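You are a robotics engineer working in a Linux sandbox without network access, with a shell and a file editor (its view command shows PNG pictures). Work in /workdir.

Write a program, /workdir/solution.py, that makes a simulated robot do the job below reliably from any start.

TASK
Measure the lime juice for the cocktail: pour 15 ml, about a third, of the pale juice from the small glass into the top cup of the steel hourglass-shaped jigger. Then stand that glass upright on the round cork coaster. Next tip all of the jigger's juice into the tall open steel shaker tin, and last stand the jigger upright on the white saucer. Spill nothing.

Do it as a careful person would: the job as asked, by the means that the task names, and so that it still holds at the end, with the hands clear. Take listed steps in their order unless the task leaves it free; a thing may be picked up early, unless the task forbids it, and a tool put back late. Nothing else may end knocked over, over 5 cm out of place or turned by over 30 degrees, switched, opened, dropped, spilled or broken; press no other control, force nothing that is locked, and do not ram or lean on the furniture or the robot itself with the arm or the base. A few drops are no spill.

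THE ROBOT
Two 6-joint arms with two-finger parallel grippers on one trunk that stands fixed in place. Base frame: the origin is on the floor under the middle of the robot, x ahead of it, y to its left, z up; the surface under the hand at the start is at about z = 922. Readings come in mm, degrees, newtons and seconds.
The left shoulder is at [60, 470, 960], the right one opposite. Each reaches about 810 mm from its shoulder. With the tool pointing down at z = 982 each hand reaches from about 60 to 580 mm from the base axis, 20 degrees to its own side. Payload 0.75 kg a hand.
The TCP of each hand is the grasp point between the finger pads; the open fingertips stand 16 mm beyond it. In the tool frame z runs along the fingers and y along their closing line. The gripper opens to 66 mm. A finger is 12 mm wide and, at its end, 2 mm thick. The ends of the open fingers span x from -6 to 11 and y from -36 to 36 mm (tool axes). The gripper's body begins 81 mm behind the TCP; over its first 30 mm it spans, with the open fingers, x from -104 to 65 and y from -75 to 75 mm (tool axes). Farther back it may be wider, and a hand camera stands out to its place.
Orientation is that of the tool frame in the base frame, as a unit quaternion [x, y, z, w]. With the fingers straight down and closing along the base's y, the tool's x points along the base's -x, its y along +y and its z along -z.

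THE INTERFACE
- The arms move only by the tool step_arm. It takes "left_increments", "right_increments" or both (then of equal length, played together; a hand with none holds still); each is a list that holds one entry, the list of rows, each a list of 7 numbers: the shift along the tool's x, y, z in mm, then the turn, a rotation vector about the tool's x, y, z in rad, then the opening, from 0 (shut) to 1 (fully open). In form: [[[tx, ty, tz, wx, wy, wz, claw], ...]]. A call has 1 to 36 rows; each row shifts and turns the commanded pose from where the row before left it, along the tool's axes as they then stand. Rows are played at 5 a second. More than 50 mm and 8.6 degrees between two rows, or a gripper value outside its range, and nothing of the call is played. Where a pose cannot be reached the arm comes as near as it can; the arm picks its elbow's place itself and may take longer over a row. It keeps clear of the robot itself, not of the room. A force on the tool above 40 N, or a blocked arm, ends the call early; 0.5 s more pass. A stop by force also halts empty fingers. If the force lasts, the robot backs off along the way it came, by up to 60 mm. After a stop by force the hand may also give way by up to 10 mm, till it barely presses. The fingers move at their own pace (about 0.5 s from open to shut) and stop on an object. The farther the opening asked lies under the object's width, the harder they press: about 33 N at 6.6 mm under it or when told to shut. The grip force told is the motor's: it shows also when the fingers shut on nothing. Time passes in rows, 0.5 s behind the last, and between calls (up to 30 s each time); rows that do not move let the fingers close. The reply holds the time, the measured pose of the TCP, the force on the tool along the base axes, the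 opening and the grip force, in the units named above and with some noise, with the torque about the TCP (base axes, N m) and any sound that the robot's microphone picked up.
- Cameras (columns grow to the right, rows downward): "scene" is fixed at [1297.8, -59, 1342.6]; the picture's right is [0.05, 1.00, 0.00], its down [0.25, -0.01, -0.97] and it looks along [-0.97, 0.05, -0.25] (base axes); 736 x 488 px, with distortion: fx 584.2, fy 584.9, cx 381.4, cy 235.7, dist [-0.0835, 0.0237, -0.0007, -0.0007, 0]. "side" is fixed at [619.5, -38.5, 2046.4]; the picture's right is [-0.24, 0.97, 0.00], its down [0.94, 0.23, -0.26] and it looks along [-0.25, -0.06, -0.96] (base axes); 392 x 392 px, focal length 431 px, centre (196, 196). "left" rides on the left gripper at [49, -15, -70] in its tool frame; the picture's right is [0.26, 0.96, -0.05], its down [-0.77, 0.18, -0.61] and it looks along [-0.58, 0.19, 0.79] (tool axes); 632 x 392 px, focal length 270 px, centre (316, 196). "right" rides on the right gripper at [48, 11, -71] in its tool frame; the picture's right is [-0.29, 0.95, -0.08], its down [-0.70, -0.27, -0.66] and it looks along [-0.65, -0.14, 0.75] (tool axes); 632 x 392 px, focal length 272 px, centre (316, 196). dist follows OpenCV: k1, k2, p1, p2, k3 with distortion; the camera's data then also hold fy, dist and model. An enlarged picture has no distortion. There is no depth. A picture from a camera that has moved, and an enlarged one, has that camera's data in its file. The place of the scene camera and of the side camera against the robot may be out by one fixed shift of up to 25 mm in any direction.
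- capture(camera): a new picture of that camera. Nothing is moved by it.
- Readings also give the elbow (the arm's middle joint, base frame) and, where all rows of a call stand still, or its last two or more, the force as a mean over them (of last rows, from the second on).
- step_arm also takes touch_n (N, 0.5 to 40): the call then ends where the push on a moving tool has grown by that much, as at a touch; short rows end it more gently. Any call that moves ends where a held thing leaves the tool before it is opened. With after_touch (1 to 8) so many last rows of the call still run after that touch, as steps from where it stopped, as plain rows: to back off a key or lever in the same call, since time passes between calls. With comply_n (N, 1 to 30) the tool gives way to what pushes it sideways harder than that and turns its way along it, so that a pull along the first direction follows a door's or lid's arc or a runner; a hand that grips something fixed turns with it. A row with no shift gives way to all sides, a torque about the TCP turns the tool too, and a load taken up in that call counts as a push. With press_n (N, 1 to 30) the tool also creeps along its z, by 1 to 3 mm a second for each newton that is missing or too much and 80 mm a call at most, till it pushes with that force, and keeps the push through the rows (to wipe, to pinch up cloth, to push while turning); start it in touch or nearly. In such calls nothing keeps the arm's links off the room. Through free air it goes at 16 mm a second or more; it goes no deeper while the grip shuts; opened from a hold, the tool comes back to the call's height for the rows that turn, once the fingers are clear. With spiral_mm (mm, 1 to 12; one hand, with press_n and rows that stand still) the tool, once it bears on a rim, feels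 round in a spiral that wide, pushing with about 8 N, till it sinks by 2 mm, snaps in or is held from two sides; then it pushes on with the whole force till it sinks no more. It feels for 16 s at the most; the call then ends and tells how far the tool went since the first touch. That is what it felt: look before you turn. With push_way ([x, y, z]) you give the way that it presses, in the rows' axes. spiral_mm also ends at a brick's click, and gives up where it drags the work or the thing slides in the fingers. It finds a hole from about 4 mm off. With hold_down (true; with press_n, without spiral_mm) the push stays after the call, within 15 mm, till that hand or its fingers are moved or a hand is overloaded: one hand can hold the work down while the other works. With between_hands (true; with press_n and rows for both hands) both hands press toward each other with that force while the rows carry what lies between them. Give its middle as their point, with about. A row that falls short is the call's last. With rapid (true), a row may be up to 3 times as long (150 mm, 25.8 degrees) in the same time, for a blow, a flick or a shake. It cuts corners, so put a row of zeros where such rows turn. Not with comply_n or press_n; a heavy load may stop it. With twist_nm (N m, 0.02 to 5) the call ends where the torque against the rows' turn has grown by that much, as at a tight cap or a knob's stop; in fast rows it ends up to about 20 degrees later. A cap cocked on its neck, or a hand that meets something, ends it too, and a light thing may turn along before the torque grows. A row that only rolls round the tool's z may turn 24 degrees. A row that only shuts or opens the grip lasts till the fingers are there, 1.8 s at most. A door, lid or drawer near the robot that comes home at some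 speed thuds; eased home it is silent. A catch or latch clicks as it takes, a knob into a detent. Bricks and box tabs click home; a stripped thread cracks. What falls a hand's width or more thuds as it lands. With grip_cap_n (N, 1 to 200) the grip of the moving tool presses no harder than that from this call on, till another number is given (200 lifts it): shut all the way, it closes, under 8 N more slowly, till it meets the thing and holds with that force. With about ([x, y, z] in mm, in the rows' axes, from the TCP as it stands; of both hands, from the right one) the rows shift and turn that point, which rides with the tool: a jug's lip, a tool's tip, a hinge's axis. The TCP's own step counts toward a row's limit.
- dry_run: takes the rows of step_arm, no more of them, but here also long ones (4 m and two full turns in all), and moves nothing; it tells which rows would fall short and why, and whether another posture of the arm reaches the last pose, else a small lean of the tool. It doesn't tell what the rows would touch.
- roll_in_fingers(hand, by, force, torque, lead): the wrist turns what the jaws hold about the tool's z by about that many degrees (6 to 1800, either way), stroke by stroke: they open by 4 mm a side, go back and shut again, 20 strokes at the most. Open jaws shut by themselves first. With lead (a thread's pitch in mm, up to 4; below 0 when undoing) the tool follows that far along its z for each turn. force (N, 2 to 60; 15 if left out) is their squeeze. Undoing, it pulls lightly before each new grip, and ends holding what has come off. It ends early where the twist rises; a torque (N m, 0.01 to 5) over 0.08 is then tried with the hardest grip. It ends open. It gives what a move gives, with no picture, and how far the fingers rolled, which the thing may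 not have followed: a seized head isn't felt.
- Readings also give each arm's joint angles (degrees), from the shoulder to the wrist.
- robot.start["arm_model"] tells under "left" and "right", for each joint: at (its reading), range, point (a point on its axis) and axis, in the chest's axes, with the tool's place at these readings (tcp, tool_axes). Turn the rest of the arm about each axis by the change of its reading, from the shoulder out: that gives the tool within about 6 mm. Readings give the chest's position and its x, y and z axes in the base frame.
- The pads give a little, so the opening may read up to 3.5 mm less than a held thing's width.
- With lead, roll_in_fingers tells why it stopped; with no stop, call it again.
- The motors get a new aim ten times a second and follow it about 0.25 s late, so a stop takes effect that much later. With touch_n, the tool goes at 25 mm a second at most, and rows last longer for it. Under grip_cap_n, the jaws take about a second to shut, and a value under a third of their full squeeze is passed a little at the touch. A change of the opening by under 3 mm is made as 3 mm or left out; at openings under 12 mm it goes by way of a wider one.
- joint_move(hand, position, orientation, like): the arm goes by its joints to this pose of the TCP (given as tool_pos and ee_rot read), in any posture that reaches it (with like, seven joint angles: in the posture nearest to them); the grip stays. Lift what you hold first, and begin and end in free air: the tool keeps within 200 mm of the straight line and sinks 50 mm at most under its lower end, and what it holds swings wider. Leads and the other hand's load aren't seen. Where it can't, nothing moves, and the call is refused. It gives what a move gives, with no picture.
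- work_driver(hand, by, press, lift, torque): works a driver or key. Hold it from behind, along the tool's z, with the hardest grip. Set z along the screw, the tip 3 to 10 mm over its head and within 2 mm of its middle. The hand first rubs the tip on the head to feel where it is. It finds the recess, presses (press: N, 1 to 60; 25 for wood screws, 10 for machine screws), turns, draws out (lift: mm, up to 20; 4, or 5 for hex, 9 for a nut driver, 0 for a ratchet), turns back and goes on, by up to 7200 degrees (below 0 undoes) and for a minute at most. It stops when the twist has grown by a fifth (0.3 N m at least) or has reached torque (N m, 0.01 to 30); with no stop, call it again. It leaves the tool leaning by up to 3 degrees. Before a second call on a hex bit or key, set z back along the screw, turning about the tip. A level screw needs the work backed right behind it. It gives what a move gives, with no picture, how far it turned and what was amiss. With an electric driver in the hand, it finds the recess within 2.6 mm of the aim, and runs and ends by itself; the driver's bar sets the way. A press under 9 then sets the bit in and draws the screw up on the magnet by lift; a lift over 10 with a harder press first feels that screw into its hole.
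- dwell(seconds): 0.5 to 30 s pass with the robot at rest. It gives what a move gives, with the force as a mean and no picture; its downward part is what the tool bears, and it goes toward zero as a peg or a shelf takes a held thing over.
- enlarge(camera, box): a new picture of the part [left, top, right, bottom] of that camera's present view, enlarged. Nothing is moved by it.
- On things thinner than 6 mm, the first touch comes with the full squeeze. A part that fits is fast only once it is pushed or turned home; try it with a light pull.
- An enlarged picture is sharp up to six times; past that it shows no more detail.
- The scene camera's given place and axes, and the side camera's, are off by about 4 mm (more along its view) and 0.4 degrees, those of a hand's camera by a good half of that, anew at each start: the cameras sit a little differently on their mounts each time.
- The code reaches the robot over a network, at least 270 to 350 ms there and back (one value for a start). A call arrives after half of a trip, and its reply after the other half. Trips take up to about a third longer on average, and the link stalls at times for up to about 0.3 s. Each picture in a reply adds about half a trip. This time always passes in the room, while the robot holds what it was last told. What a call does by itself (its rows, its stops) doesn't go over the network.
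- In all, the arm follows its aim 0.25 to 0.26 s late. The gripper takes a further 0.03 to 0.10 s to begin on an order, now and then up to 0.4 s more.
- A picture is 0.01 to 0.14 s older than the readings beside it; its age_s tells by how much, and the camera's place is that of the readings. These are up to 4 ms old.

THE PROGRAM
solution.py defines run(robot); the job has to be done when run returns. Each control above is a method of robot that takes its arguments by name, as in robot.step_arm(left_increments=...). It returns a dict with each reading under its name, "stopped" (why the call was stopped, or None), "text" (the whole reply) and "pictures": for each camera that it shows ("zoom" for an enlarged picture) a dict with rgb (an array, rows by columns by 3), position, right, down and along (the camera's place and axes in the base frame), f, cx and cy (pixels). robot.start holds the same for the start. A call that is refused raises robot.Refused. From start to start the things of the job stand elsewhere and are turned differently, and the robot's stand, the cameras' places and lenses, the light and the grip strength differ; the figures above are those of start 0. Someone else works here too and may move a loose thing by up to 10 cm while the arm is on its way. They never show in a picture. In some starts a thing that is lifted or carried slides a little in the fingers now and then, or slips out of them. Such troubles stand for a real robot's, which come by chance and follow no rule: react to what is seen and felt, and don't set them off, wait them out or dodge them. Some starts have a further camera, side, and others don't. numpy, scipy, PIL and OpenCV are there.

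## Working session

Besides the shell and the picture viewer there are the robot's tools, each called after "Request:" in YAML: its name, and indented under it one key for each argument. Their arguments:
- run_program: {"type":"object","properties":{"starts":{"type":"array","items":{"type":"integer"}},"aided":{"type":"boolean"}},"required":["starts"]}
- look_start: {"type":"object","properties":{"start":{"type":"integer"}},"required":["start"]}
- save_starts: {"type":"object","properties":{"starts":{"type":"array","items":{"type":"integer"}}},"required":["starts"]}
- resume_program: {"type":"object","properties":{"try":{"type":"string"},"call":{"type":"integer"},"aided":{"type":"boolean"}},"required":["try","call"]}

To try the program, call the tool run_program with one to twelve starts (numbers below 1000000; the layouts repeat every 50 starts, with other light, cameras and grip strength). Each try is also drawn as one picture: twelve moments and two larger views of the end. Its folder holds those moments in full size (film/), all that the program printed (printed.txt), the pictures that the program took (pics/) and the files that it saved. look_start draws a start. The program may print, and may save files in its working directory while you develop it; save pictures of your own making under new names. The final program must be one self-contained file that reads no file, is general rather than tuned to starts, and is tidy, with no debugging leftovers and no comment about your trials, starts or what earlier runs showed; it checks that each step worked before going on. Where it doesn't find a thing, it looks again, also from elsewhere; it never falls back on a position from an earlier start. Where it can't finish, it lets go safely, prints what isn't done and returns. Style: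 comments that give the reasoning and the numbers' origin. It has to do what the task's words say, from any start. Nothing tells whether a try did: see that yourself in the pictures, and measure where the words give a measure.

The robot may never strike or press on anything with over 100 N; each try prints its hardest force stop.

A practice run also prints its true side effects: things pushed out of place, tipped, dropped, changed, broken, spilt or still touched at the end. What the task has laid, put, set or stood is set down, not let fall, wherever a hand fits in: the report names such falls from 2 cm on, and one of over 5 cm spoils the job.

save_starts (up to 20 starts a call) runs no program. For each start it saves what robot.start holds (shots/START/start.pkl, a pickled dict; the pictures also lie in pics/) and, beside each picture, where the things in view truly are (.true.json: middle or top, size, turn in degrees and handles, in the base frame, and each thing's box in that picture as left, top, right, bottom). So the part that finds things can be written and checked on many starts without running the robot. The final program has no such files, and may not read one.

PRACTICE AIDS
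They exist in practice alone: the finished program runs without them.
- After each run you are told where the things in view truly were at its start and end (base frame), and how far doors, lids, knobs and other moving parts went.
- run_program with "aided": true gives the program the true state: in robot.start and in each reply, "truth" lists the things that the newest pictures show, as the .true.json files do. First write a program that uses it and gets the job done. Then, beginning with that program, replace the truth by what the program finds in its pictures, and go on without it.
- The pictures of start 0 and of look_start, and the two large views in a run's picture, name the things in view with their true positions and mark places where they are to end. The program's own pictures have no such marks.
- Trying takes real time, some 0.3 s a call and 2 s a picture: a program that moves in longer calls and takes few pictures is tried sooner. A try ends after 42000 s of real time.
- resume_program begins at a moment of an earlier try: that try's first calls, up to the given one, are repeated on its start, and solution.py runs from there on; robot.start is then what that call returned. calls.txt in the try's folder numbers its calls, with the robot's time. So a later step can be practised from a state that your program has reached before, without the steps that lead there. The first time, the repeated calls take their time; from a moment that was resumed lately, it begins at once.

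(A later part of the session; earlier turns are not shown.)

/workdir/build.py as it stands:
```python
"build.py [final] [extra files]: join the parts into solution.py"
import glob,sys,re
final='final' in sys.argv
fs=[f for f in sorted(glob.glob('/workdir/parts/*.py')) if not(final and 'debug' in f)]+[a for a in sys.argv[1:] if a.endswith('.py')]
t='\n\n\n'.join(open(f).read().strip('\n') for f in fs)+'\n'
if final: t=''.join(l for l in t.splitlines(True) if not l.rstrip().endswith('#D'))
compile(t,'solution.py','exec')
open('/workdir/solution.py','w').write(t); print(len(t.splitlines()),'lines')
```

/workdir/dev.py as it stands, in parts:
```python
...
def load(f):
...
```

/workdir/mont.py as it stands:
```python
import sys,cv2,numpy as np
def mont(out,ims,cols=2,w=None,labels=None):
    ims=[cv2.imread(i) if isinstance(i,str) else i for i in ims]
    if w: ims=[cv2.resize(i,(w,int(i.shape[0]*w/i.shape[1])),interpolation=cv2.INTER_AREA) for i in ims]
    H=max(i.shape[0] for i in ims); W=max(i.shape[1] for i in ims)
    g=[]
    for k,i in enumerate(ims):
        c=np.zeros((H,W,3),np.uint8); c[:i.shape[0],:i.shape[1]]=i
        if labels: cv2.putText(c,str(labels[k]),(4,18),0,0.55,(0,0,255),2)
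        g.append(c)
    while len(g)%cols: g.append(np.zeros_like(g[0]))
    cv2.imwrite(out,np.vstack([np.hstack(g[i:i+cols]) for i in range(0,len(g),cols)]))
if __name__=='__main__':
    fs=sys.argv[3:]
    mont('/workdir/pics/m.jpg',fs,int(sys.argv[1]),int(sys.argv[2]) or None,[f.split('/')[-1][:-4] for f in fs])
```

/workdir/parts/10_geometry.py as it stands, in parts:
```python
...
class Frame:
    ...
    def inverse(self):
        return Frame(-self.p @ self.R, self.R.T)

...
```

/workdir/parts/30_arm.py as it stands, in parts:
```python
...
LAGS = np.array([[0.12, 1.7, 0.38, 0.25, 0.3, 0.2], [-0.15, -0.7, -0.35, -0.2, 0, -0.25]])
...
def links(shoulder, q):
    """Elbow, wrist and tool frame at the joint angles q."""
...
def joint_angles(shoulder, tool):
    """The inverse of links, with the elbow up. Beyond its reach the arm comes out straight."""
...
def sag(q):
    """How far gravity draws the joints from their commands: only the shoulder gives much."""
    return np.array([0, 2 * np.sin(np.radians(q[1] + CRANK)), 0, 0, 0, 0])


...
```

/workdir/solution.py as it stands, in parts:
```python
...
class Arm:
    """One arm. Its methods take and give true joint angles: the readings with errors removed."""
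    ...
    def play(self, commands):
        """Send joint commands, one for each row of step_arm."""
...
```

```bash
cd /workdir && awk '/^t49/{p=1} p' runs/037_start58/moves.txt | sed 's/stopped in \(row [0-9]*\).*/STOP \1/; s/  */ /g' | cut -c1-150; grep -B3 -A3 stopped runs/037_start67/moves.txt | sed 's/stopped in \(row [0-9]*\).*/STOP \1/; s/  */ /g' | cut -c1-150; grep -B4 -E "not to be seen|not where" runs/037_start{58,62}/log.txt | sed 's/.*txt.//' | grep -v errors | cut -c1-150
```

```text
t490 l n28 tcp [ 634.9 32. 1045.4] q [-37. 42. 47. 2. 32. -5.] lag [ 0. 0.3 0.7 0.4 0.7 -0.1] F [-25.6, 19.5, -7.8] w 19.6 30.2 
t495 l n9 tcp [ 645.5 25.5 1022.2] q [-37. 48. 40. 2. 33. -5.] lag [ 0. 0.3 0.6 0.4 0.9 -0.4] F [-27.1, 21.0, -7.4] w 19.6 29.6 
t496 l n4 tcp [ 644.8 26. 1013.1] q [-37. 48. 40. 2. 33. -5.] lag [-0. 0.3 0.5 0.8 0.5 -0.5] F [-18.9, 16.3, -3.8] w 19.6 30.3 
t498 l n4 tcp [ 644.5 23.7 1017.9] q [-37. 48. 40. 1. 33. -4.] lag [-0. 0.4 0.5 -0.1 0.9 0.4] F [-20.9, 17.0, -4.0] w 19.6 29.9 
t499 l n4 tcp [ 645.1 22.7 1017.9] q [-37. 49. 40. 1. 32. -4.] lag [-0.1 0.5 0.2 -0.1 0.5 0.5] F [3.5, -2.1, 3.1] w 19.6 30.1 
t501 l n4 tcp [ 643.7 26. 1020.6] q [-37. 48. 41. 2. 33. -5.] lag [-0.2 1.8 0.4 0.2 0.5 0.2] F [-21.2, 17.0, -7.6] w 19.6 29.4 STOP row 4
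t503 l n4 tcp [ 643.7 26.1 1020.5] q [-37. 48. 41. 2. 33. -5.] lag [-0.3 1.8 0.4 0.6 0.5 -0.2] F [-21.6, 15.6, -7.2] w 19.6 29.6 
t506 l n9 tcp [ 632.9 32.5 1049.9] q [-37. 44. 42. 2. 35. -5.] lag [-0.2 4.1 -0.6 0.4 0.5 -0.2] F [18.2, -12.9, -1.2] w 19.6 29.4 
t509 l n5 tcp [ 632.9 34.8 1031.8] q [-37. 44. 45. 2. 32. -5.] lag [-0.4 0.7 0.7 0.2 -0. 0.1] F [6.0, -6.5, 6.1] w 19.6 29.6 
t514 l n7 tcp [ 646.4 26.1 1011.1] q [-37. 49. 40. 2. 32. -5.] lag [-0.4 1.1 0.4 0.1 0.5 0.1] F [-27.1, 20.7, -6.1] w 19.6 29.6 
t515 l n5 tcp [ 648.6 28.1 1021.3] q [-37. 48. 40. 3. 32. -5.] lag [-0.3 4. -0.4 0.8 0.6 -0.3] F [19.3, -14.9, -1.0] w 19.6 29.6 
t517 l n4 tcp [ 644.8 26.7 1020.4] q [-37. 48. 40. 2. 33. -5.] lag [-0.2 2.4 0.2 0.4 0.4 0. ] F [-22.3, 17.7, -8.0] w 19.6 29.8 STOP row 4
t519 l n4 tcp [ 644.8 26.7 1020.5] q [-37. 48. 40. 2. 33. -5.] lag [-0.2 2.4 0.2 0.4 0.4 0. ] F [-23.6, 17.8, -8.2] w 19.6 29.9 
t521 l n9 tcp [ 634.1 34.3 1051.5] q [-37. 43. 42. 3. 35. -5.] lag [-0.2 4.3 -0.1 1.2 -0. -0.6] F [29.8, -21.1, 3.1] w 19.6 30.2 
t526 l n5 tcp [ 631.6 35.2 1037.8] q [-37. 43. 46. 2. 32. -5.] lag [-0.2 3.8 1.1 0.5 -0.4 -0.3] F [18.1, -12.1, -0.6] w 19.6 29.7 
t530 l n8 tcp [ 646.2 26.2 1010. ] q [-37. 49. 40. 2. 33. -4.] lag [-0.3 1.8 0. 0.3 0.5 0. ] F [-28.8, 21.3, -5.8] w 19.6 30.0 
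t532 l n5 tcp [ 646.6 26.9 1020.5] q [-37. 48. 39. 2. 33. -5.] lag [-0.3 4.5 -0.2 0.5 0.1 -0.2] F [29.0, -23.3, 2.3] w 19.6 29.7 
t533 l n4 tcp [ 646.4 27.1 1020.3] q [-37. 48. 39. 2. 33. -5.] lag [-0.3 4.6 -0.7 0.6 0.5 -0.6] F [17.7, -11.1, -1.2] w 19.6 29.1 
t535 l n4 tcp [ 645.3 28.4 1019.4] q [-37. 48. 41. 2. 32. -5.] lag [-0.2 3. -0.1 0.5 0.3 -0.2] F [-23.4, 18.9, -7.1] w 19.6 29.8 STOP row 4
t536 l n4 tcp [ 645.3 28.5 1019.6] q [-37. 48. 40. 2. 33. -5.] lag [-0.2 3.1 -0.5 0.7 0.7 -0.3] F [-23.4, 19.4, -7.7] w 19.6 29.7 
t539 l n9 tcp [ 634.5 36.2 1046.5] q [-37. 44. 42. 2. 36. -5.] lag [-0.3 5.3 -0.8 0.8 0.4 -0.6] F [12.4, -8.8, -2.8] w 19.6 29.6 
t543 l n5 tcp [ 633.3 33.9 1027.8] q [-37. 44. 45. 3. 33. -6.] lag [-0.3 2.5 -0.7 1.6 0.4 -1.3] F [6.5, -2.7, 6.9] w 19.6 29.8 
t547 l n7 tcp [ 646.2 24.8 1009.8] q [-37. 49. 39. 3. 33. -5.] lag [-0.5 2.5 -0.6 1.2 0.8 -0.9] F [-28.2, 20.4, -4.8] w 19.6 29.4 
t549 l n5 tcp [ 644.9 26. 1015.4] q [-37. 48. 40. 2. 33. -5.] lag [-0.2 3.5 -0.5 0.5 0.4 -0.2] F [-17.4, 14.7, -7.1] w 19.6 29.5 STOP row 5
t550 l n4 tcp [ 644.8 25.9 1017.2] q [-37. 48. 39. 2. 33. -5.] lag [-0.2 3.6 -0.9 0.5 0.7 -0.2] F [-23.3, 18.4, -6.6] w 19.6 29.4 
t552 l n9 tcp [ 643.3 27.1 1022.4] q [-37. 48. 40. 2. 34. -5.] lag [-0.2 3.5 -0.5 0.5 0.4 -0.2] F [-24.4, 19.6, -7.0] w 19.6 29.8 STOP row 4
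t554 l n4 tcp [ 643.3 27.1 1022.4] q [-37. 48. 40. 2. 34. -5.] lag [-0.2 3.5 -0.5 0.5 0.4 -0.2] F [-24.4, 20.1, -7.1] w 19.6 29.3 
t556 l n9 tcp [ 633. 34.7 1047.1] q [-37. 44. 42. 2. 35. -5.] lag [-0.2 5.5 -0. 0.5 -0.7 -0.3] F [30.1, -21.7, 2.9] w 19.6 29.8 
t560 l n5 tcp [ 635.2 35.8 1030. ] q [-37. 44. 45. 2. 32. -5.] lag [-0.2 2.7 0.4 1. -0.6 -0.8] F [-7.7, 5.5, 0.9] w 19.6 29.1 
t564 l n7 tcp [ 645.8 26.3 1009. ] q [-37. 49. 40. 3. 33. -5.] lag [-0.4 2.8 -0.4 1.2 0.1 -0.8] F [-27.1, 20.8, -3.0] w 19.6 29.8 
t566 l n5 tcp [ 645.9 24.9 1013.2] q [-37. 49. 39. 2. 33. -4.] lag [-0.4 5.8 -0.9 0.6 0.5 -0.3] F [15.3, -12.8, -0.4] w 19.6 29.7 
t568 l n4 tcp [ 646.7 24.8 1010.9] q [-37. 49. 39. 2. 33. -5.] lag [-0.4 5.9 -1. 0.8 0.2 -0.4] F [30.6, -24.6, 3.6] w 19.6 30.1 
t570 l n5 tcp [ 646.7 25. 1009.6] q [-37. 49. 40. 2. 32. -4.] lag [-0.3 5.8 -0.8 0.3 -0.2 -0.2] F [30.2, -23.3, 2.3] w 19.6 28.9 
t572 l n5 tcp [ 646.6 27.3 1009.1] q [-37. 49. 40. 2. 32. -5.] lag [-0.2 5.5 -0.4 0.6 -0.5 -0.5] F [25.5, -18.8, 0.6] w 19.6 29.5 
t573 l n5 tcp [ 645.7 26.8 1013.8] q [-37. 49. 40. 2. 33. -5.] lag [-0. 5.3 -0.6 0.8 0.2 -0.5] F [1.6, -0.9, -5.3] w 19.6 28.9 
t575 l n4 tcp [ 645.3 26.7 1011.1] q [-37. 49. 40. 2. 33. -4.] lag [ 0. 5.3 -0.3 0.1 0.2 -0.2] F [-7.4, 5.2, -9.7] w 19.6 29.2 
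t577 l n5 tcp [ 644.9 25.6 1010.4] q [-37. 49. 40. 2. 33. -5.] lag [-0.1 5.4 -0.2 0.9 0.1 -0.6] F [20.9, -15.0, 0.8] w 19.6 29.6 
t581 l n6 tcp [ 649.1 28.7 1007.9] q [-37. 51. 34. 2. 38. -5.] lag [ 0. 2.8 0.1 0.6 -0.7 -0.6] F [-27.7, 21.7, -5.6] w 19.3 28.2 
t583 l n5 tcp [ 647.8 27.8 1008.5] q [-37. 51. 34. 2. 39. -5.] lag [ 0.1 5.3 -0.2 0.9 -0.1 -0.7] F [-4.3, 4.4, -7.8] w 19.3 28.3 
t584 l n4 tcp [ 646.2 24.6 1011.5] q [-37. 51. 34. 2. 39. -4.] lag [-0. 5.3 -0.2 0.6 0. -0.6] F [-9.8, 8.9, -9.9] w 19.0 27.8 
t586 l n2 tcp [ 645.8 22.6 1009.9] q [-37. 51. 34. 2. 38. -4.] lag [-0.2 5.2 -0.5 0.6 -0.1 -0.5] F [27.6, -21.9, 4.9] w 19.0 28.3 
t587 l n2 tcp [ 645.1 21.7 1008.5] q [-37. 51. 35. 2. 37. -4.] lag [-0.3 5. -0.7 0.5 0.1 -0.4] F [23.7, -18.4, 4.5] w 19.0 27.7 
t588 l n2 tcp [ 644.5 20.2 1008.6] q [-37. 51. 36. 2. 36. -5.] lag [-0.4 4.7 -0.6 0.7 -0.3 -0.7] F [28.6, -23.4, 7.4] w 19.0 27.8 
t589 l n2 tcp [ 644.8 19.9 1008.6] q [-37. 51. 36. 2. 36. -5.] lag [-0.4 4.7 -1.2 0.6 0. -0.6] F [26.7, -22.3, 7.7] w 19.0 28.0 
t591 l n3 tcp [ 645.5 20.6 1008.1] q [-37. 51. 36. 2. 36. -5.] lag [-0.1 3.8 0.1 0.5 -0.4 -0.2] F [1.2, 0.1, 0.8] w 19.0 27.6 
t593 l n4 tcp [ 645.6 21.6 1008.6] q [-37. 51. 36. 2. 36. -5.] lag [-0.1 3.8 -0.2 0.7 -0. -0.4] F [-18.6, 15.3, -6.5] w 66.1 0.1 
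t594 l n16 tcp [ 642.8 21.8 1013.1] q [-38. 49. 38. 3. 35. -5.] lag [-0.2 3.8 0. 0.5 -0.4 -0.2] F [-26.7, 20.7, -6.1] w 66.1 0.0 STOP row 3
t600 l n25 tcp [ 266.1 454.7 1252.6] q [ -6. -31. 83. 3. 105. -6.] lag [-6.6 2. 2.4 4. -1.9 -3.8] F [9.3, -1.6, 13.1] w 66.1 0.0 
t323 r n4 tcp [ 584. 10.6 1014.2] q [ 51. 51. 38. -45. 46. 50.] lag [ 0.2 1.2 -0.9 0.5 1. -0.8] F [-11.1, -14.6, 0.4] w 16.6 32.5 
t324 r n4 tcp [ 585. 10.6 1014.2] q [ 50. 51. 38. -46. 45. 51.] lag [ 0.2 3.5 -0.7 0.2 0.4 -0.2] F [23.5, 31.4, 1.3] w 16.6 33.5 
t326 r n4 tcp [ 585.2 7.9 1012.4] q [ 50. 51. 37. -45. 46. 50.] lag [ 0. 3.9 -1.3 0.8 0.8 -0.8] F [-1.8, -3.5, -8.4] w 16.6 32.8 
t328 r n4 tcp [ 585.7 9.3 1014.8] q [ 50. 51. 37. -45. 45. 50.] lag [ 0. 2.4 -0.4 0.3 0.6 -0.4] F [-14.3, -17.8, -5.2] w 16.6 33.6 STOP row 4
t330 r n4 tcp [ 585.7 9.3 1014.8] q [ 50. 51. 37. -45. 45. 50.] lag [ 0. 2.4 -0.4 0.3 0.6 -0.4] F [-13.6, -17.6, -4.7] w 16.6 33.0 
t332 r n9 tcp [ 571.5 4.1 1038.1] q [ 51. 47. 40. -45. 48. 49.] lag [-0.1 4.3 -0.7 0.2 0.6 -0.5] F [17.2, 21.4, -1.0] w 16.6 33.4 
t336 r n6 tcp [ 567.7 4.2 1033.5] q [ 50. 43. 49. -45. 40. 50.] lag [ 0.2 4.1 -0.5 -0.4 0.6 0.1] F [21.5, 28.8, 1.4] w 16.6 32.7 
[62]   grip [-4.1 -0.9 39.2] [ -0. -35.] tilt 55.84 [0.2 0.2 0.3]
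[62] look right jigger tool [-0.   0.4 -0.4] [-0.3 -0.   0.1] shares [0.2 0.2 0.1]
[62]    v032_look
[62] TROUBLE the jigger is not to be seen
--
[96]   track jigger 0.18 found -3.23 [ 3. -3.  0.] 
[96] look left jigger tool [ 1.9 -2.8 -2.5] [ 0.3 -0.1 -0. ] shares [0.2 0.3]
[96]    v073_look
[96] TROUBLE the jigger is not to be seen
--
[104]   track jigger 0.22 found -3.03 [0. 0. 0.] 
[105] look left jigger tool [-0.  -2.2  1. ] [-0.   0.   0.3] shares [0.2 0.2]
[105]    v079_look
[105] TROUBLE the jigger is not to be seen
--
[91] look right jigger tool [-4.1  6.4 -4.6] [ 0.1  0.3 -0. ] shares [0.4 0.4]
[91]   grip [ 0.4  0.1 75.6] [ -0.  -26.3] tilt 114.66 [0.4 0.4]
[91]    v064_look
[91] TROUBLE the jigger is not where it was
```

```bash
cd /workdir && cat > t34.py <<'EOF'
import re,glob,sys,numpy as np
for d in sorted(sum((glob.glob(f'runs/{r}*') for r in sys.argv[1:]),[])):
    out=''
    for side in 'lr':
        R=[]
        for l in open(d+'/moves.txt'):
            if l.split()[1]!=side: continue
            a=[np.array(x.replace(',',' ').split(),float) for x in re.findall(r'\[([-0-9., ]+)\]',l)[:4]]
            q,F=a[1],a[3]; rad=F[0]*np.cos(np.radians(q[0]))+F[1]*np.sin(np.radians(q[0]))
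            R.append((q[2],np.linalg.norm(F)*np.sign(rad),np.sin(np.radians(q[2]-11.3))))
        R=np.array(R); k=R[:,0]<70
        if k.any(): t=(R[:,1]*R[:,2])[k]; out+=f' | {side} minq3 {R[:,0].min():.0f} F {R[:,1].min():.0f} {R[:,1].max():.0f} Fsin {t.min():.1f} {t.max():.1f}'
    print(d[5:],out)
EOF
python3 t34.py 034 035 036 037; awk '/^t4[4-9]/{p=1} p' runs/036_start52/moves.txt | sed 's/  */ /g' | cut -c1-150
```

```text
034_start54  | l minq3 36 F -26 12 Fsin -13.7 -8.2 | r minq3 44 F -34 35 Fsin -21.1 23.0
034_start55  | l minq3 36 F -30 16 Fsin -16.4 -9.2 | r minq3 48 F -26 26 Fsin -16.1 20.2
034_start56  | l minq3 35 F -30 33 Fsin -19.2 21.0 | r minq3 63 F -23 20 Fsin -16.8 -14.7
034_start57  | l minq3 36 F -27 16 Fsin -15.3 6.6 | r minq3 43 F -32 35 Fsin -20.7 23.1
035_start58  | l minq3 35 F -26 16 Fsin -14.8 -6.3 | r minq3 60 F -20 10 Fsin -15.3 -15.3
035_start59  | l minq3 36 F -24 24 Fsin -17.0 16.9 | r minq3 45 F -31 21 Fsin -17.3 16.1
035_start60  | l minq3 35 F -29 33 Fsin -18.7 13.9 | r minq3 52 F -22 15 Fsin -14.0 -14.0
035_start61  | l minq3 35 F -32 35 Fsin -17.9 19.4 | r minq3 40 F -31 33 Fsin -18.4 16.2
035_start62  | l minq3 35 F -27 30 Fsin -13.1 11.9 | r minq3 56 F -23 16 Fsin -16.2 -16.2
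035_start63  | l minq3 35 F -32 34 Fsin -19.1 21.7 | r minq3 55 F -28 28 Fsin -19.3 20.4
035_start64  | l minq3 35 F -17 31 Fsin -13.5 12.8 | r minq3 57 F -21 24 Fsin -16.8 -14.7
035_start65  | l minq3 35 F -28 27 Fsin -17.7 20.6 | r minq3 54 F -23 22 Fsin -16.6 15.3
036_start52  | l minq3 35 F -30 32 Fsin -18.6 20.4 | r minq3 22 F -33 37 Fsin -15.9 18.7
036_start60  | l minq3 35 F -31 33 Fsin -21.0 21.6 | r minq3 25 F -31 31 Fsin -15.3 22.2
036_start63  | l minq3 35 F -32 33 Fsin -20.1 21.5 | r minq3 34 F -35 36 Fsin -19.5 21.6
036_start64  | l minq3 35 F -19 16 Fsin -10.6 6.4 | r minq3 41 F -30 34 Fsin -19.7 22.2
037_start58  | l minq3 34 F -36 39 Fsin -20.2 21.3 | r minq3 54 F -23 15 Fsin -17.0 -15.2
037_start62  | l minq3 35 F -27 30 Fsin -19.2 20.9 | r minq3 48 F -29 30 Fsin -19.8 20.3
037_start66  | l minq3 36 F -33 26 Fsin -20.0 22.2 | r minq3 50 F -28 25 Fsin -18.3 17.4
037_start67  | l minq3 35 F -32 25 Fsin -19.7 10.3 | r minq3 37 F -37 40 Fsin -20.4 22.0
037_start69  | l minq3 35 F -30 26 Fsin -19.8 22.1 | r minq3 55 F -22 14 Fsin -15.0 -15.0
037_start70  | l minq3 35 F -29 33 Fsin -19.3 22.0 | r minq3 29 F -30 33 Fsin -20.4 23.3
t442 r n20 tcp [ 657.3 -76.5 1074.6] q [ 35. 41. 44. -16. 35. 18.] lag [-0.1 3.7 -1.4 1.1 1. -1.5] F [27.5, 20.6, 4.8] w 38.2 28.7 
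t446 r n8 tcp [ 670.6 -71. 1062.1] q [ 35. 46. 38. -16. 36. 19.] lag [ 0.1 0.6 0.3 0.1 0.3 -0.2] F [-24.8, -18.9, -7.6] w 38.2 28.6 
t448 r n5 tcp [ 670. -70.3 1050.8] q [ 35. 47. 38. -15. 36. 18.] lag [ 0. 1. -1.3 0.5 1. -0.6] F [3.5, 4.2, 5.5] w 38.2 28.5 
t450 r n4 tcp [ 670.9 -73.8 1052.3] q [ 35. 46. 40. -16. 35. 19.] lag [-0.1 3. 0.1 0.5 0.3 -0.7] F [17.1, 13.2, -0.4] w 38.2 28.7 
t452 r n4 tcp [ 673.1 -71.5 1057.7] q [ 35. 47. 38. -16. 35. 19.] lag [-0.2 1.1 -0.2 -0.1 0.5 -0.1] F [-25.6, -19.5, -7.0] w 38.2 28.9 
t453 r n4 tcp [ 671.7 -71.4 1053.4] q [ 35. 47. 38. -16. 36. 18.] lag [-0.1 3.5 -0.9 -0.1 1. -0.1] F [-4.3, -3.6, -9.5] w 38.2 29.0 
t458 r n5 tcp [ 669.3 -71.1 1047.8] q [ 35. 46. 41. -16. 34. 19.] lag [ 0. 3.2 -0.5 0.8 0.8 -0.8] F [29.0, 21.7, 3.9] w 38.2 29.0 
t460 r n4 tcp [ 670.6 -70.6 1050.9] q [ 35. 46. 41. -17. 33. 20.] lag [-0. 0.3 1.2 0.3 -0.2 -0.3] F [-25.3, -18.2, -8.0] w 38.2 28.9 
t461 r n4 tcp [ 672.5 -69.2 1048.7] q [ 35. 47. 39. -16. 35. 19.] lag [ 0.1 1.2 -0.6 0.2 0.7 -0.2] F [-26.3, -17.7, -7.4] w 38.2 29.4 
t463 r n4 tcp [ 671.2 -71.8 1047.1] q [ 35. 46. 40. -16. 35. 19.] lag [ 0. 3.8 -1.2 0.6 0.8 -0.4] F [29.2, 22.2, 3.4] w 38.2 29.1 
t464 r n2 tcp [ 671.5 -72.5 1046.2] q [ 35. 46. 40. -16. 35. 19.] lag [-0.2 3.7 -1.3 0.8 1.3 -1.2] F [21.3, 15.3, 1.0] w 38.2 28.7 
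t465 r n2 tcp [ 672.1 -72.5 1042.9] q [ 35. 46. 41. -17. 34. 20.] lag [-0.2 3.7 -1.3 0.5 1. -0.6] F [28.5, 20.1, 3.7] w 38.2 29.0 
t466 r n2 tcp [ 671.7 -72.7 1040.8] q [ 35. 46. 42. -18. 32. 21.] lag [-0.2 3.3 -0.7 0.4 0.5 -0.4] F [28.2, 20.2, 4.1] w 38.2 28.7 
t468 r n2 tcp [ 671.6 -72.6 1040.7] q [ 35. 46. 43. -18. 32. 21.] lag [-0.1 3.1 -1. 0.4 0.7 -0.4] F [26.2, 19.6, 4.8] w 38.2 29.2 
t469 r n2 tcp [ 671.7 -72.5 1040.7] q [ 35. 46. 43. -18. 32. 21.] lag [-0.1 3.1 -1.7 0.6 1.2 -0.8] F [22.3, 15.4, 4.0] w 38.2 28.8 
t470 r n3 tcp [ 672.2 -72.4 1045. ] q [ 35. 46. 43. -18. 32. 21.] lag [-0.2 2.2 -0.6 0.3 0.5 -0.5] F [-15.4, -11.7, -6.7] w 38.2 29.7 
t472 r n4 tcp [ 672.2 -72.2 1045.6] q [ 35. 46. 42. -19. 32. 22.] lag [-0.1 2.3 -0.7 -0.1 0.6 -0.1] F [5.3, 4.2, -0.3] w 65.9 0.0 
t476 r n16 tcp [ 658. -79.1 1137.8] q [ 35. 47. 22. -13. 49. 14.] lag [-0.3 1.8 -2.1 0.4 1.3 -0.6] F [-19.4, -15.4, -10.0] w 65.9 0.0 
t485 r n28 tcp [ 259.1 -468. 1260.8] q [ -1. -31. 82. 1. 107. -1.] lag [-0.2 0.5 0.3 0.2 -0.4 -0.3] F [7.2, 3.3, 10.9] w 65.9 0.1 
```

```bash
cd /workdir && cp solution.py sol_037.py; grep -E " 32[6-9]\.[0-9] s" runs/037_start67/calls.txt; grep stopped runs/037_start67/moves.txt | cut -c150-; cat > x1.py <<'EOF'
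def run(robot):
    print(robot.start["text"][:900])
    robot.start["pictures"]=robot.capture(camera="right")["pictures"]
    a=Arm(robot,"right"); a.command=a.readings; a.opening=0
    def go(d,n):
        try: a.play(np.vstack([np.linspace(a.command,a.command+d,n+1)[1:]]+[a.command+d]))
        except Trouble: a.command=a.readings
    go(np.zeros(6),2)
    for d,n in [((0,-7,0,0,0,0),5),((0,5,0,0,0,0),5),((0,-30,0,0,0,0),10),((0,8,8,8,8,8),5),((0,-8,-8,-8,-8,-8),5),((0,-48,43,45,45,-50),25),((-50,0,0,0,0,0),15),((8,8,8,8,8,8),8),((-8,-8,-8,-8,-8,-8),8)]: go(np.array(d,float),n)
EOF
python3 build.py x1.py
```

```text
138 326.0 s step_arm
139 328.0 s step_arm
140 329.6 s step_arm
 in row 4 (right hand): the force on the tool passed its limit at 40 N (the readings are from after the stop); the commanded pose is now the measured one 
1846 lines
```

Request:
resume_program:
  try: "037_start67"
  call: 139

```text
start 67: the program ran to its end; ended at 357 s after 11 calls; force stops 1, the hardest at 40 N; side effects: jigger is still touched; picture: runs/038_start67/film.png
truly, at the start (base frame, mm): 
truly, at the end (base frame, mm): 
time: 328.0
left_tool_pos: [257.4, 475.3, 1255.1]
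left_ee_rot: [-0.02, 0.983, 0.008, 0.18]
left_contact_force: [0.6, 2.2, 1.4]
left_wrist_torque: [-0.08, -0.1, -0.15]
left_width: 65.9
left_grip_force: 0.1
left_joint angles: [-0.3, -30.8, 0.0, 80.5, -1.2, 109.5, 1.4]
left_elbow: [-42.2, 469.0, 1248.0]
right_tool_pos: [592.9, 15.0, 1012.5]
right_ee_rot: [-0.142, 0.85, 0.05, 0.505]
right_contact_force: [-14.7, -17.0, -5.2]
right_wrist_torque: [0.22, -0.24, 0.23]
right_width: 16.6
right_grip_force: 32.6
right_joint angles: [50.4, 51.1, 0.0, 37.4, -45.1, 45.4, 50.3]
right_elbow: [233.0, -261.1, 1102.0]
right joints allow a turn about the tool's z of: [120.0, -220.0]
chest position: [-0.2, -0.1, 959.8]
chest axes: [[1.0, 0.0, 0.0], [0.0, 1.0, 0.0], [0.0, 0.0, 1.0]]
stops so far: 1, the hardest at 40 N
stopped in row 4 (right hand): the force on the tool passed its limit at 40 N (the readings a
```

```bash
cd /workdir && cat runs/038*/moves.txt | sed 's/stopped in \(row [0-9]*\).*/STOP \1/; s/  */ /g' | cut -c1-150; grep " r " runs/037_start67/moves.txt | grep -E "q \[ *-?[0-9]\. +-3" | sed 's/  */ /g' | cut -c1-150
```

```text
t330 r n3 tcp [ 592.9 15. 1012.5] q [ 50. 51. 38. -45. 45. 50.] lag [ 0. 0. -0.1 -0. 0.1 0.1] F [-14.6, -18.4, -5.2] w 16.6 32.9 
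t332 r n6 tcp [ 588.5 8.5 1074.9] q [ 50. 46. 38. -46. 45. 51.] lag [-0. 1.9 0.2 -0.4 -0. 0.5] F [14.8, 18.0, -0.3] w 16.6 33.4 
t334 r n6 tcp [ 591. 11.8 1045.8] q [ 50. 48. 38. -45. 45. 50.] lag [ 0. -0.7 0.1 -0.4 0.1 0.2] F [-14.0, -17.9, -2.3] w 16.6 32.6 
t337 r n11 tcp [ 509.3 -84.1 1371.9] q [ 51. 19. 39. -46. 45. 52.] lag [ 0.2 0.3 1.6 -1.4 -0.8 1.4] F [16.5, 22.0, 17.6] w 16.6 32.7 
t339 r n6 tcp [ 531.5 -49.9 1219.3] q [ 51. 26. 45. -37. 53. 58.] lag [ 0.2 -0.9 -0.7 -0.4 -0.2 0.1] F [3.3, 3.4, 6.0] w 16.6 33.1 
t341 r n6 tcp [ 509.5 -83.5 1369. ] q [ 51. 19. 40. -46. 45. 51.] lag [ 0.2 0.3 1.9 -1. -0.6 1.1] F [11.4, 15.8, 9.4] w 16.6 32.9 
t347 r n26 tcp [ 226.3 -269.3 1279.9] q [ 51. -30. 82. -1. 89. 1.] lag [ 0.7 -1.4 1.4 -0.8 -0.9 0.3] F [3.7, 6.5, 10.4] w 16.6 33.6 
t351 r n16 tcp [ 320.9 -476. 1280.4] q [ -4. -30. 82. 3. 90. -2.] lag [-4.3 -1.2 1.1 3.6 -0.6 -2.4] F [1.6, 2.7, -0.9] w 16.6 32.9 
t354 r n9 tcp [ 323.5 -408.4 1188.5] q [ 6. -23. 89. 9. 97. 7.] lag [-2. -1.7 0.8 1.4 -0.9 -1.7] F [0.1, -1.6, 6.1] w 16.6 32.9 
t356 r n9 tcp [ 324.2 -475.4 1272.2] q [ -4. -30. 83. 4. 90. -2.] lag [-4.2 -0.5 1.9 3.7 -0.4 -2.3] F [1.7, 1.8, -8.5] w 16.6 32.8 
t5 r n8 tcp [ 260. -470. 1254.5] q [ -0. -30. 80. 0. 110. -0.] lag [-0.2 1. 0.5 0.1 -0. -0.3] F [1.9, 1.0, -11.0] w 65.9 0.0 
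t67 r n14 tcp [ 253.3 -470.2 1257.7] q [ 0. -30. 80. -0. 110. -3.] lag [-0.3 1. -0.2 0. -0.2 -0.4] F [8.1, -3.1, 12.5] w 65.9 0.0 
t232 r n25 tcp [ 250.3 -472.6 1259. ] q [ 0. -30. 80. -0. 111. -3.] lag [-0.2 0.7 -0.1 0.1 -0.1 0.1] F [7.6, 1.5, 12.5] w 65.9 0.0 
t367 r n24 tcp [ 250.2 -473.9 1260. ] q [ 4. -30. 80. -3. 111. -0.] lag [ 3.5 1.3 -0.3 -2.5 -0.1 2.4] F [6.9, 3.5, 8.5] w 65.9 0.0 
```

```bash
cd /workdir && cat > t35.py <<'EOF'
from dev import *
import re
sh=np.array([60,-470,960.])
L=[[np.array(x.replace(',',' ').split(),float) for x in re.findall(r'\[([-0-9., ]+)\]',l)[:4]][2] for l in open('runs/038_start67/moves.txt')]
q0=np.array([50.4,51.1,37.4,-45.1,45.4,50.3])
D=np.array([(0,-7,0,0,0,0),(0,5,0,0,0,0),(0,-30,0,0,0,0),(0,8,8,8,8,8),(0,-8,-8,-8,-8,-8),(0,-48,43,45,45,-50),(-50,0,0,0,0,0),(8,8,8,8,8,8),(-8,-8,-8,-8,-8,-8)],float)
mine=q0+np.cumsum(D,0); read=mine+L[1:]
def res(x):
    T=links(sh,q0-x)[2]@links(sh,q0)[2].inverse()
    true=joint_angles(sh,T@links(sh,mine)[2])
    exp=np.array([sag(r)+np.where(d==0,LAGS.mean(0),LAGS[(d>0).astype(int),range(6)]) for r,d in zip(read,D)])
    return np.r_[(read-true-exp).ravel(),.3*x]
r=least_squares(res,np.zeros(6)); print(r.x.round(2)); print(r.fun[:-6].reshape(-1,6))
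print(res(sag(q0))[:-6].reshape(-1,6)[-3:])
EOF
python3 t35.py
```

```text
[-0.   1.2  0.4  0.3  0.2 -0.2]
[[-0.  -0.1  0.2  0.1  0.2  0.1]
 [-0.  -0.5  0.4 -0.   0.2 -0. ]
 [ 0.  -0.2  0.  -0.3 -0.1  0.2]
 [ 0.1  0.3 -1.   0.4  0.4 -0.2]
 [ 0.  -0.2 -0.  -0.1 -0.1 -0.3]
 [ 0.2 -0.3  0.6 -0.1  0.  -0.1]
 [-0.2  0.5 -0.1 -0.1  0.1  0.1]
 [ 0.   0.9  0.3  0.1 -0.2  0. ]
 [-0.1 -0.   0.3 -0.2  0.1 -0. ]]
[[ 0.5  0.   1.1 -0.6 -0.9  0.5]
 [ 0.4  0.7  1.2 -0.2 -1.1  0.2]
 [ 0.6 -0.5  1.5 -0.7 -0.8  0.4]]
```

```bash
cd /workdir && python3 - <<'EOF'
from dev import *
fs=[f'runs/037_start58/v0{n}_look.jpg' for n in (72,73,30,32)]+[f'runs/037_start62/v0{n}_look.jpg' for n in (63,64)]
mont('pics/m.jpg',[cv2.imread(f) for f in fs],2,760)
EOF
grep -E "guess|layout|\] (glass|jigger|tin|saucer|coaster|mezcal|liq|martini|shaker|bottle)" runs/037_start58/log.txt | head -16 | cut -c1-130; grep -E "look " runs/037_start58/log.txt | sed 's/.*look //; s/ tool .* shares//' | tr '\n' ';'
```

```text
[7] guess 922.00 0 ['mez', 'tin', 'mar', 'mar', 'gla', 'coa', 'sha'] [1223.6  725.   661.1  641.6]
[34] layout (np.int64(5), np.float64(4649.651451929947))
[35] glass level 31.40 peak 120.70
[35] tin [423.8 -36.4 928.1] 1.01 0.62
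[35] coaster [334.4 206.4 928.1] 0.97 0.83
[35] saucer [650.2  22.  928.1] 1.01 0.59
[35] glass [310.1 -58.7 928.1] 1.00 0.45
[35] martini glass [430.9 388.  928.1] 1.00 0.43
[35] shaker lid [566.1 211.1 928.1] 1.00 0.34
[35] martini glass [584.2 371.3 928.1] 1.00 0.43
[35] mezcal bottle [ 519.5 -288.3  928.1] 1.03 0.57
[35] jigger [447.3  76.4 928.1] 1.00 0.39
[35] liqueur bottle [ 409.  -162.9  928.1] 1.01 0.50
[35] bottle cap [302.5 410.8 928.1] 0.98 0.79
[46] glass level 31.60 peak 100.82
[90] glass level 25.40 peak 132.97
right jigger [0.3 0.3];left glass [0.2 0.5];left glass [0.2 0.4];left glass [0.3 0.2];left jigger [0.3 0.5 0.3];right jigger [0.3 0.5 0.3];left jigger [0.2 0.3 0.2];right jigger [0.2 0.3 0.2];left jigger [0.3 0.3 0.2];right jigger [0.3 0.3 0.2];left jigger [0.3 0.5 0.2];right jigger [0.3 0.5 0.2];left jigger [0.2 0.3 0.2];right jigger [0.2 0.3 0.2];left jigger [0.2 0.2 0.1];right jigger [0.2 0.2 0.1];left glass [0.4 0.2];right jigger [0.3 0.2];left jigger [0.2 0.4 0.3];right jigger [0.2 0.4 0.3];left jigger [0.3 0.3 0.3];right jigger [0.3 0.3 0.3];left jigger [0.2 0.2 0.3];right jigger [0.2 0.2 0.3];left jigger [0.2 0.2 0.3];right jigger [0.2 0.2 0.3];left jigger [0.3 0.3 0.3];right jigger [0.3 0.3 0.3];left jigger [0.2 0.3 0.3];right jigger [0.2 0.3 0.3];left jigger [0.2 0.3 0.3];right jigger [0.2 0.3 0.3];left coaster [0.6 0.8];left coaster [0.6 0.4];left glass [0.5 0.4];left jigger [0.2 0.3];right jigger [0.2 0.2];left jigger [0.2 0.2];left jigger [0.2 0.3];left jigger [0.2 0.4];left jigger [0.2 0.4];left jigger [0.2 0.6];left tin [0.4 0.6];left tin [0.5 0.6];left tin [0.5 0.5];left jigger [0.5 0.3];left saucer [ 0.3 -1. ];left jigger [0.3 0.6];left saucer [0.3 0.3];left jigger [0.3 0.6];left saucer [0.3 0.2];left jigger [0.3 0.6];left saucer [0.3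 0.3];left jigger [0.3 0.6];left saucer [0.3 0.3];left saucer [0.2 0.3];
```

View /workdir/pics/m.jpg

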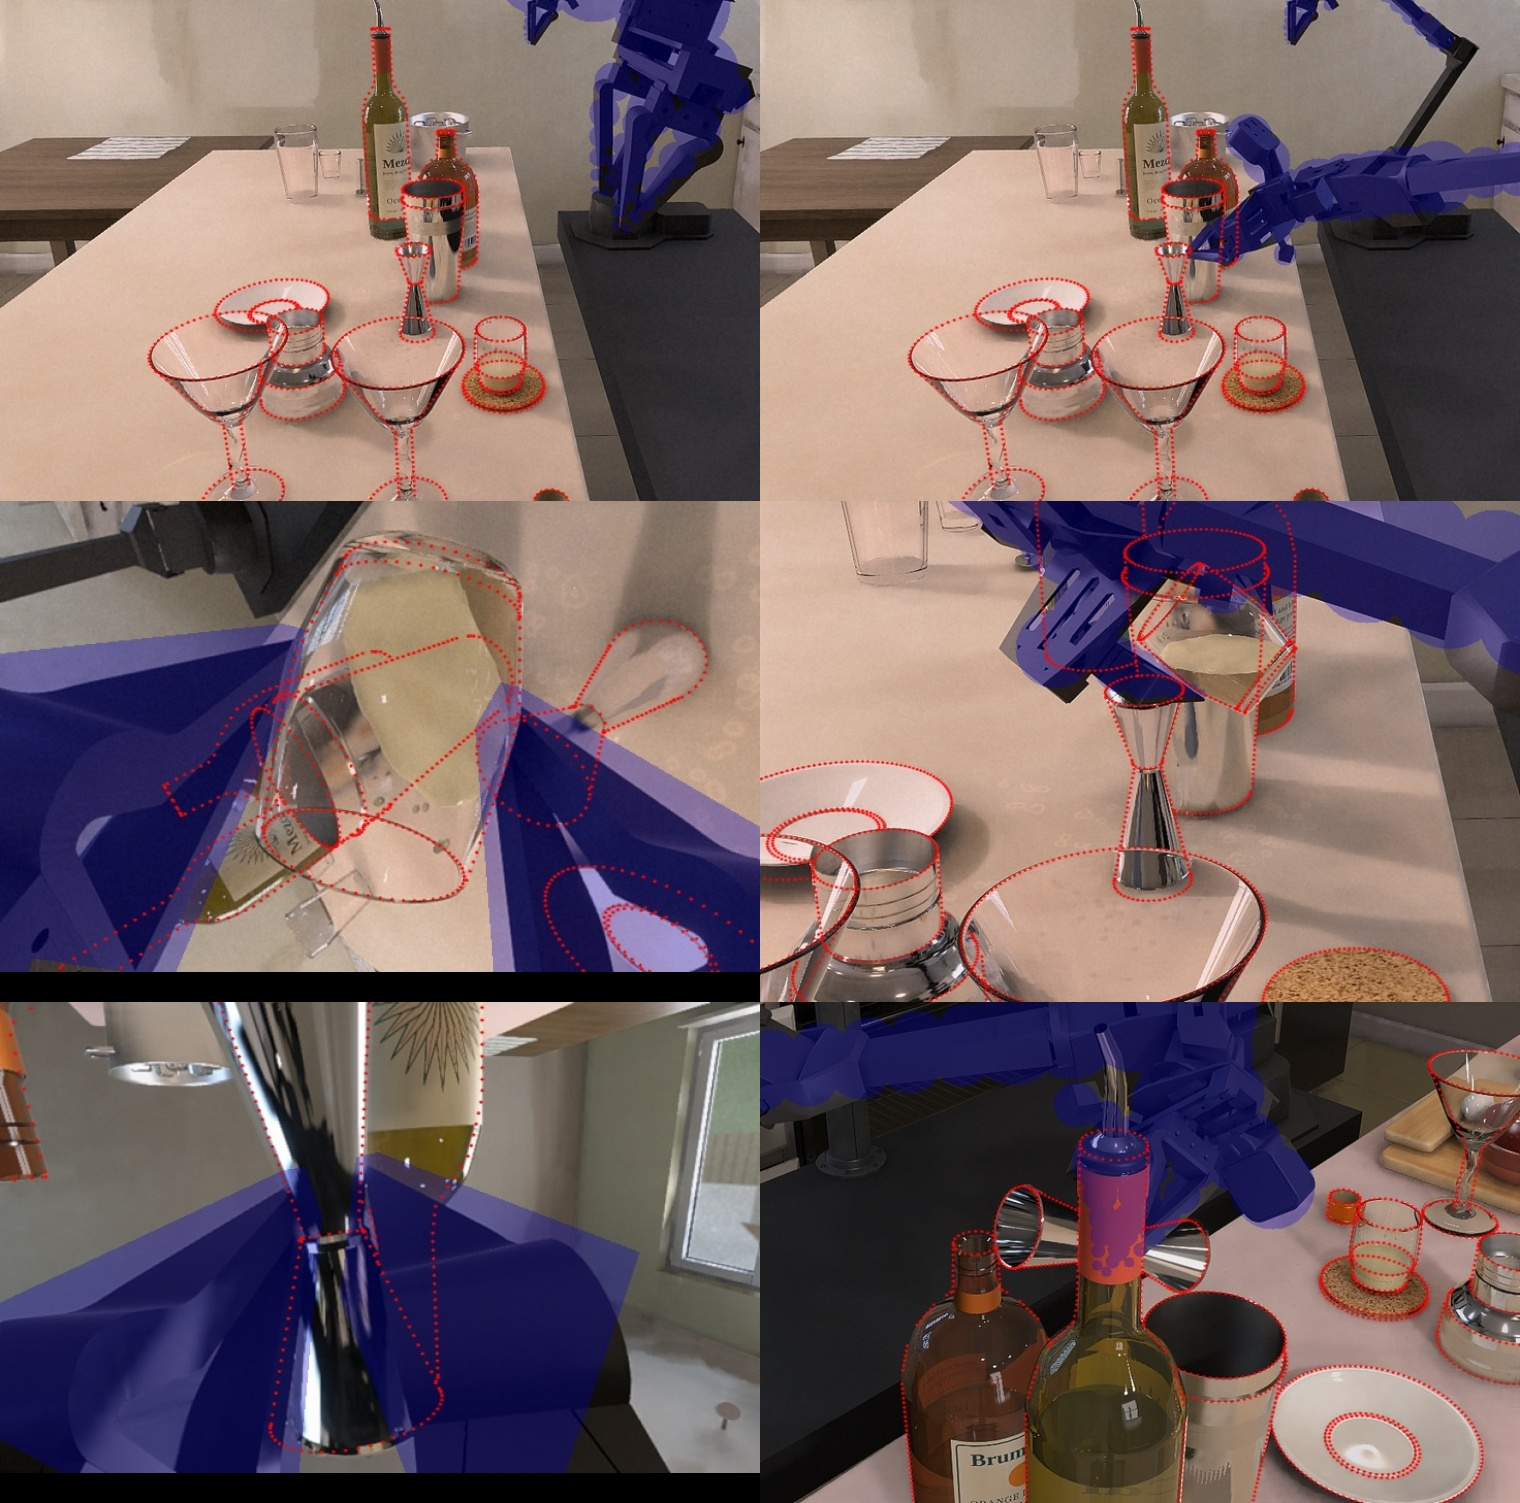

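```bash
cd /workdir && python3 - <<'EOF'
from dev import *
fs=[f'runs/037_start58/v0{n}_look.jpg' for n in (74,80,34,76)]
mont('pics/m.jpg',[cv2.imread(f) for f in fs],2,760)
last=None
for f in sorted(glob.glob('runs/037_start58/v*.pkl'))[3:90:5]:
    d=pickle.load(open(f,'rb')); D={k:p for k,p,R,s in d['things']}
    if D: print(f[-13:-9],*[f'{k[:3]} {D[k][:2].round()}' for k in ('jigger','tin','coaster','saucer','liqueur bottle','shaker lid')])
EOF
```

```text
04_s jig [447.  76.] tin [424. -36.] coa [334. 206.] sau [650.  22.] liq [ 409. -163.] sha [566. 211.]
v009 jig [446.  76.] tin [424. -36.] coa [334. 207.] sau [651.  21.] liq [ 409. -163.] sha [566. 210.]
v014 jig [448.  75.] tin [424. -38.] coa [334. 207.] sau [651.  23.] liq [ 410. -161.] sha [566. 212.]
v019 jig [448.  76.] tin [424. -38.] coa [334. 207.] sau [651.  23.] liq [ 410. -161.] sha [566. 212.]
v024 jig [448.  75.] tin [423. -39.] coa [335. 207.] sau [651.  22.] liq [ 410. -162.] sha [567. 212.]
v029 jig [448.  75.] tin [423. -39.] coa [335. 207.] sau [651.  22.] liq [ 410. -162.] sha [567. 212.]
v034 jig [447.  75.] tin [423. -39.] coa [335. 207.] sau [651.  22.] liq [ 410. -162.] sha [567. 212.]
v039 jig [448.  76.] tin [425. -36.] coa [335. 207.] sau [649.  22.] liq [ 409. -160.] sha [566. 211.]
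v044 jig [448.  76.] tin [425. -36.] coa [335. 207.] sau [649.  22.] liq [ 409. -160.] sha [566. 211.]
v049 jig [447.  75.] tin [425. -36.] coa [335. 207.] sau [647.  22.] liq [ 409. -160.] sha [566. 212.]
v054 jig [448.  75.] tin [425. -36.] coa [335. 207.] sau [647.  22.] liq [ 409. -160.] sha [566. 212.]
v059 jig [448.  76.] tin [425. -36.] coa [335. 207.] sau [647.  22.] liq [ 409. -160.] sha [566. 212.]
v064 jig [447.  75.] tin [425. -37.] coa [334. 207.] sau [646.  23.] liq [ 409. -161.] sha [566. 212.]
v069 jig [447.  80.] tin [424. -36.] coa [335. 209.] sau [651.  21.] liq [ 409. -159.] sha [566. 210.]
v074 jig [445.  79.] tin [424. -37.] coa [335. 206.] sau [651.  20.] liq [ 409. -159.] sha [567. 211.]
v079 jig [446.  74.] tin [424. -35.] coa [335. 206.] sau [651.  20.] liq [ 409. -160.] sha [566. 211.]
v084 jig [445.  77.] tin [424. -36.] coa [335. 206.] sau [651.  21.] liq [ 409. -159.] sha [566. 210.]
v089 jig [442.  79.] tin [424. -38.] coa [335. 206.] sau [651.  19.] liq [ 409. -157.] sha [566. 211.]
```

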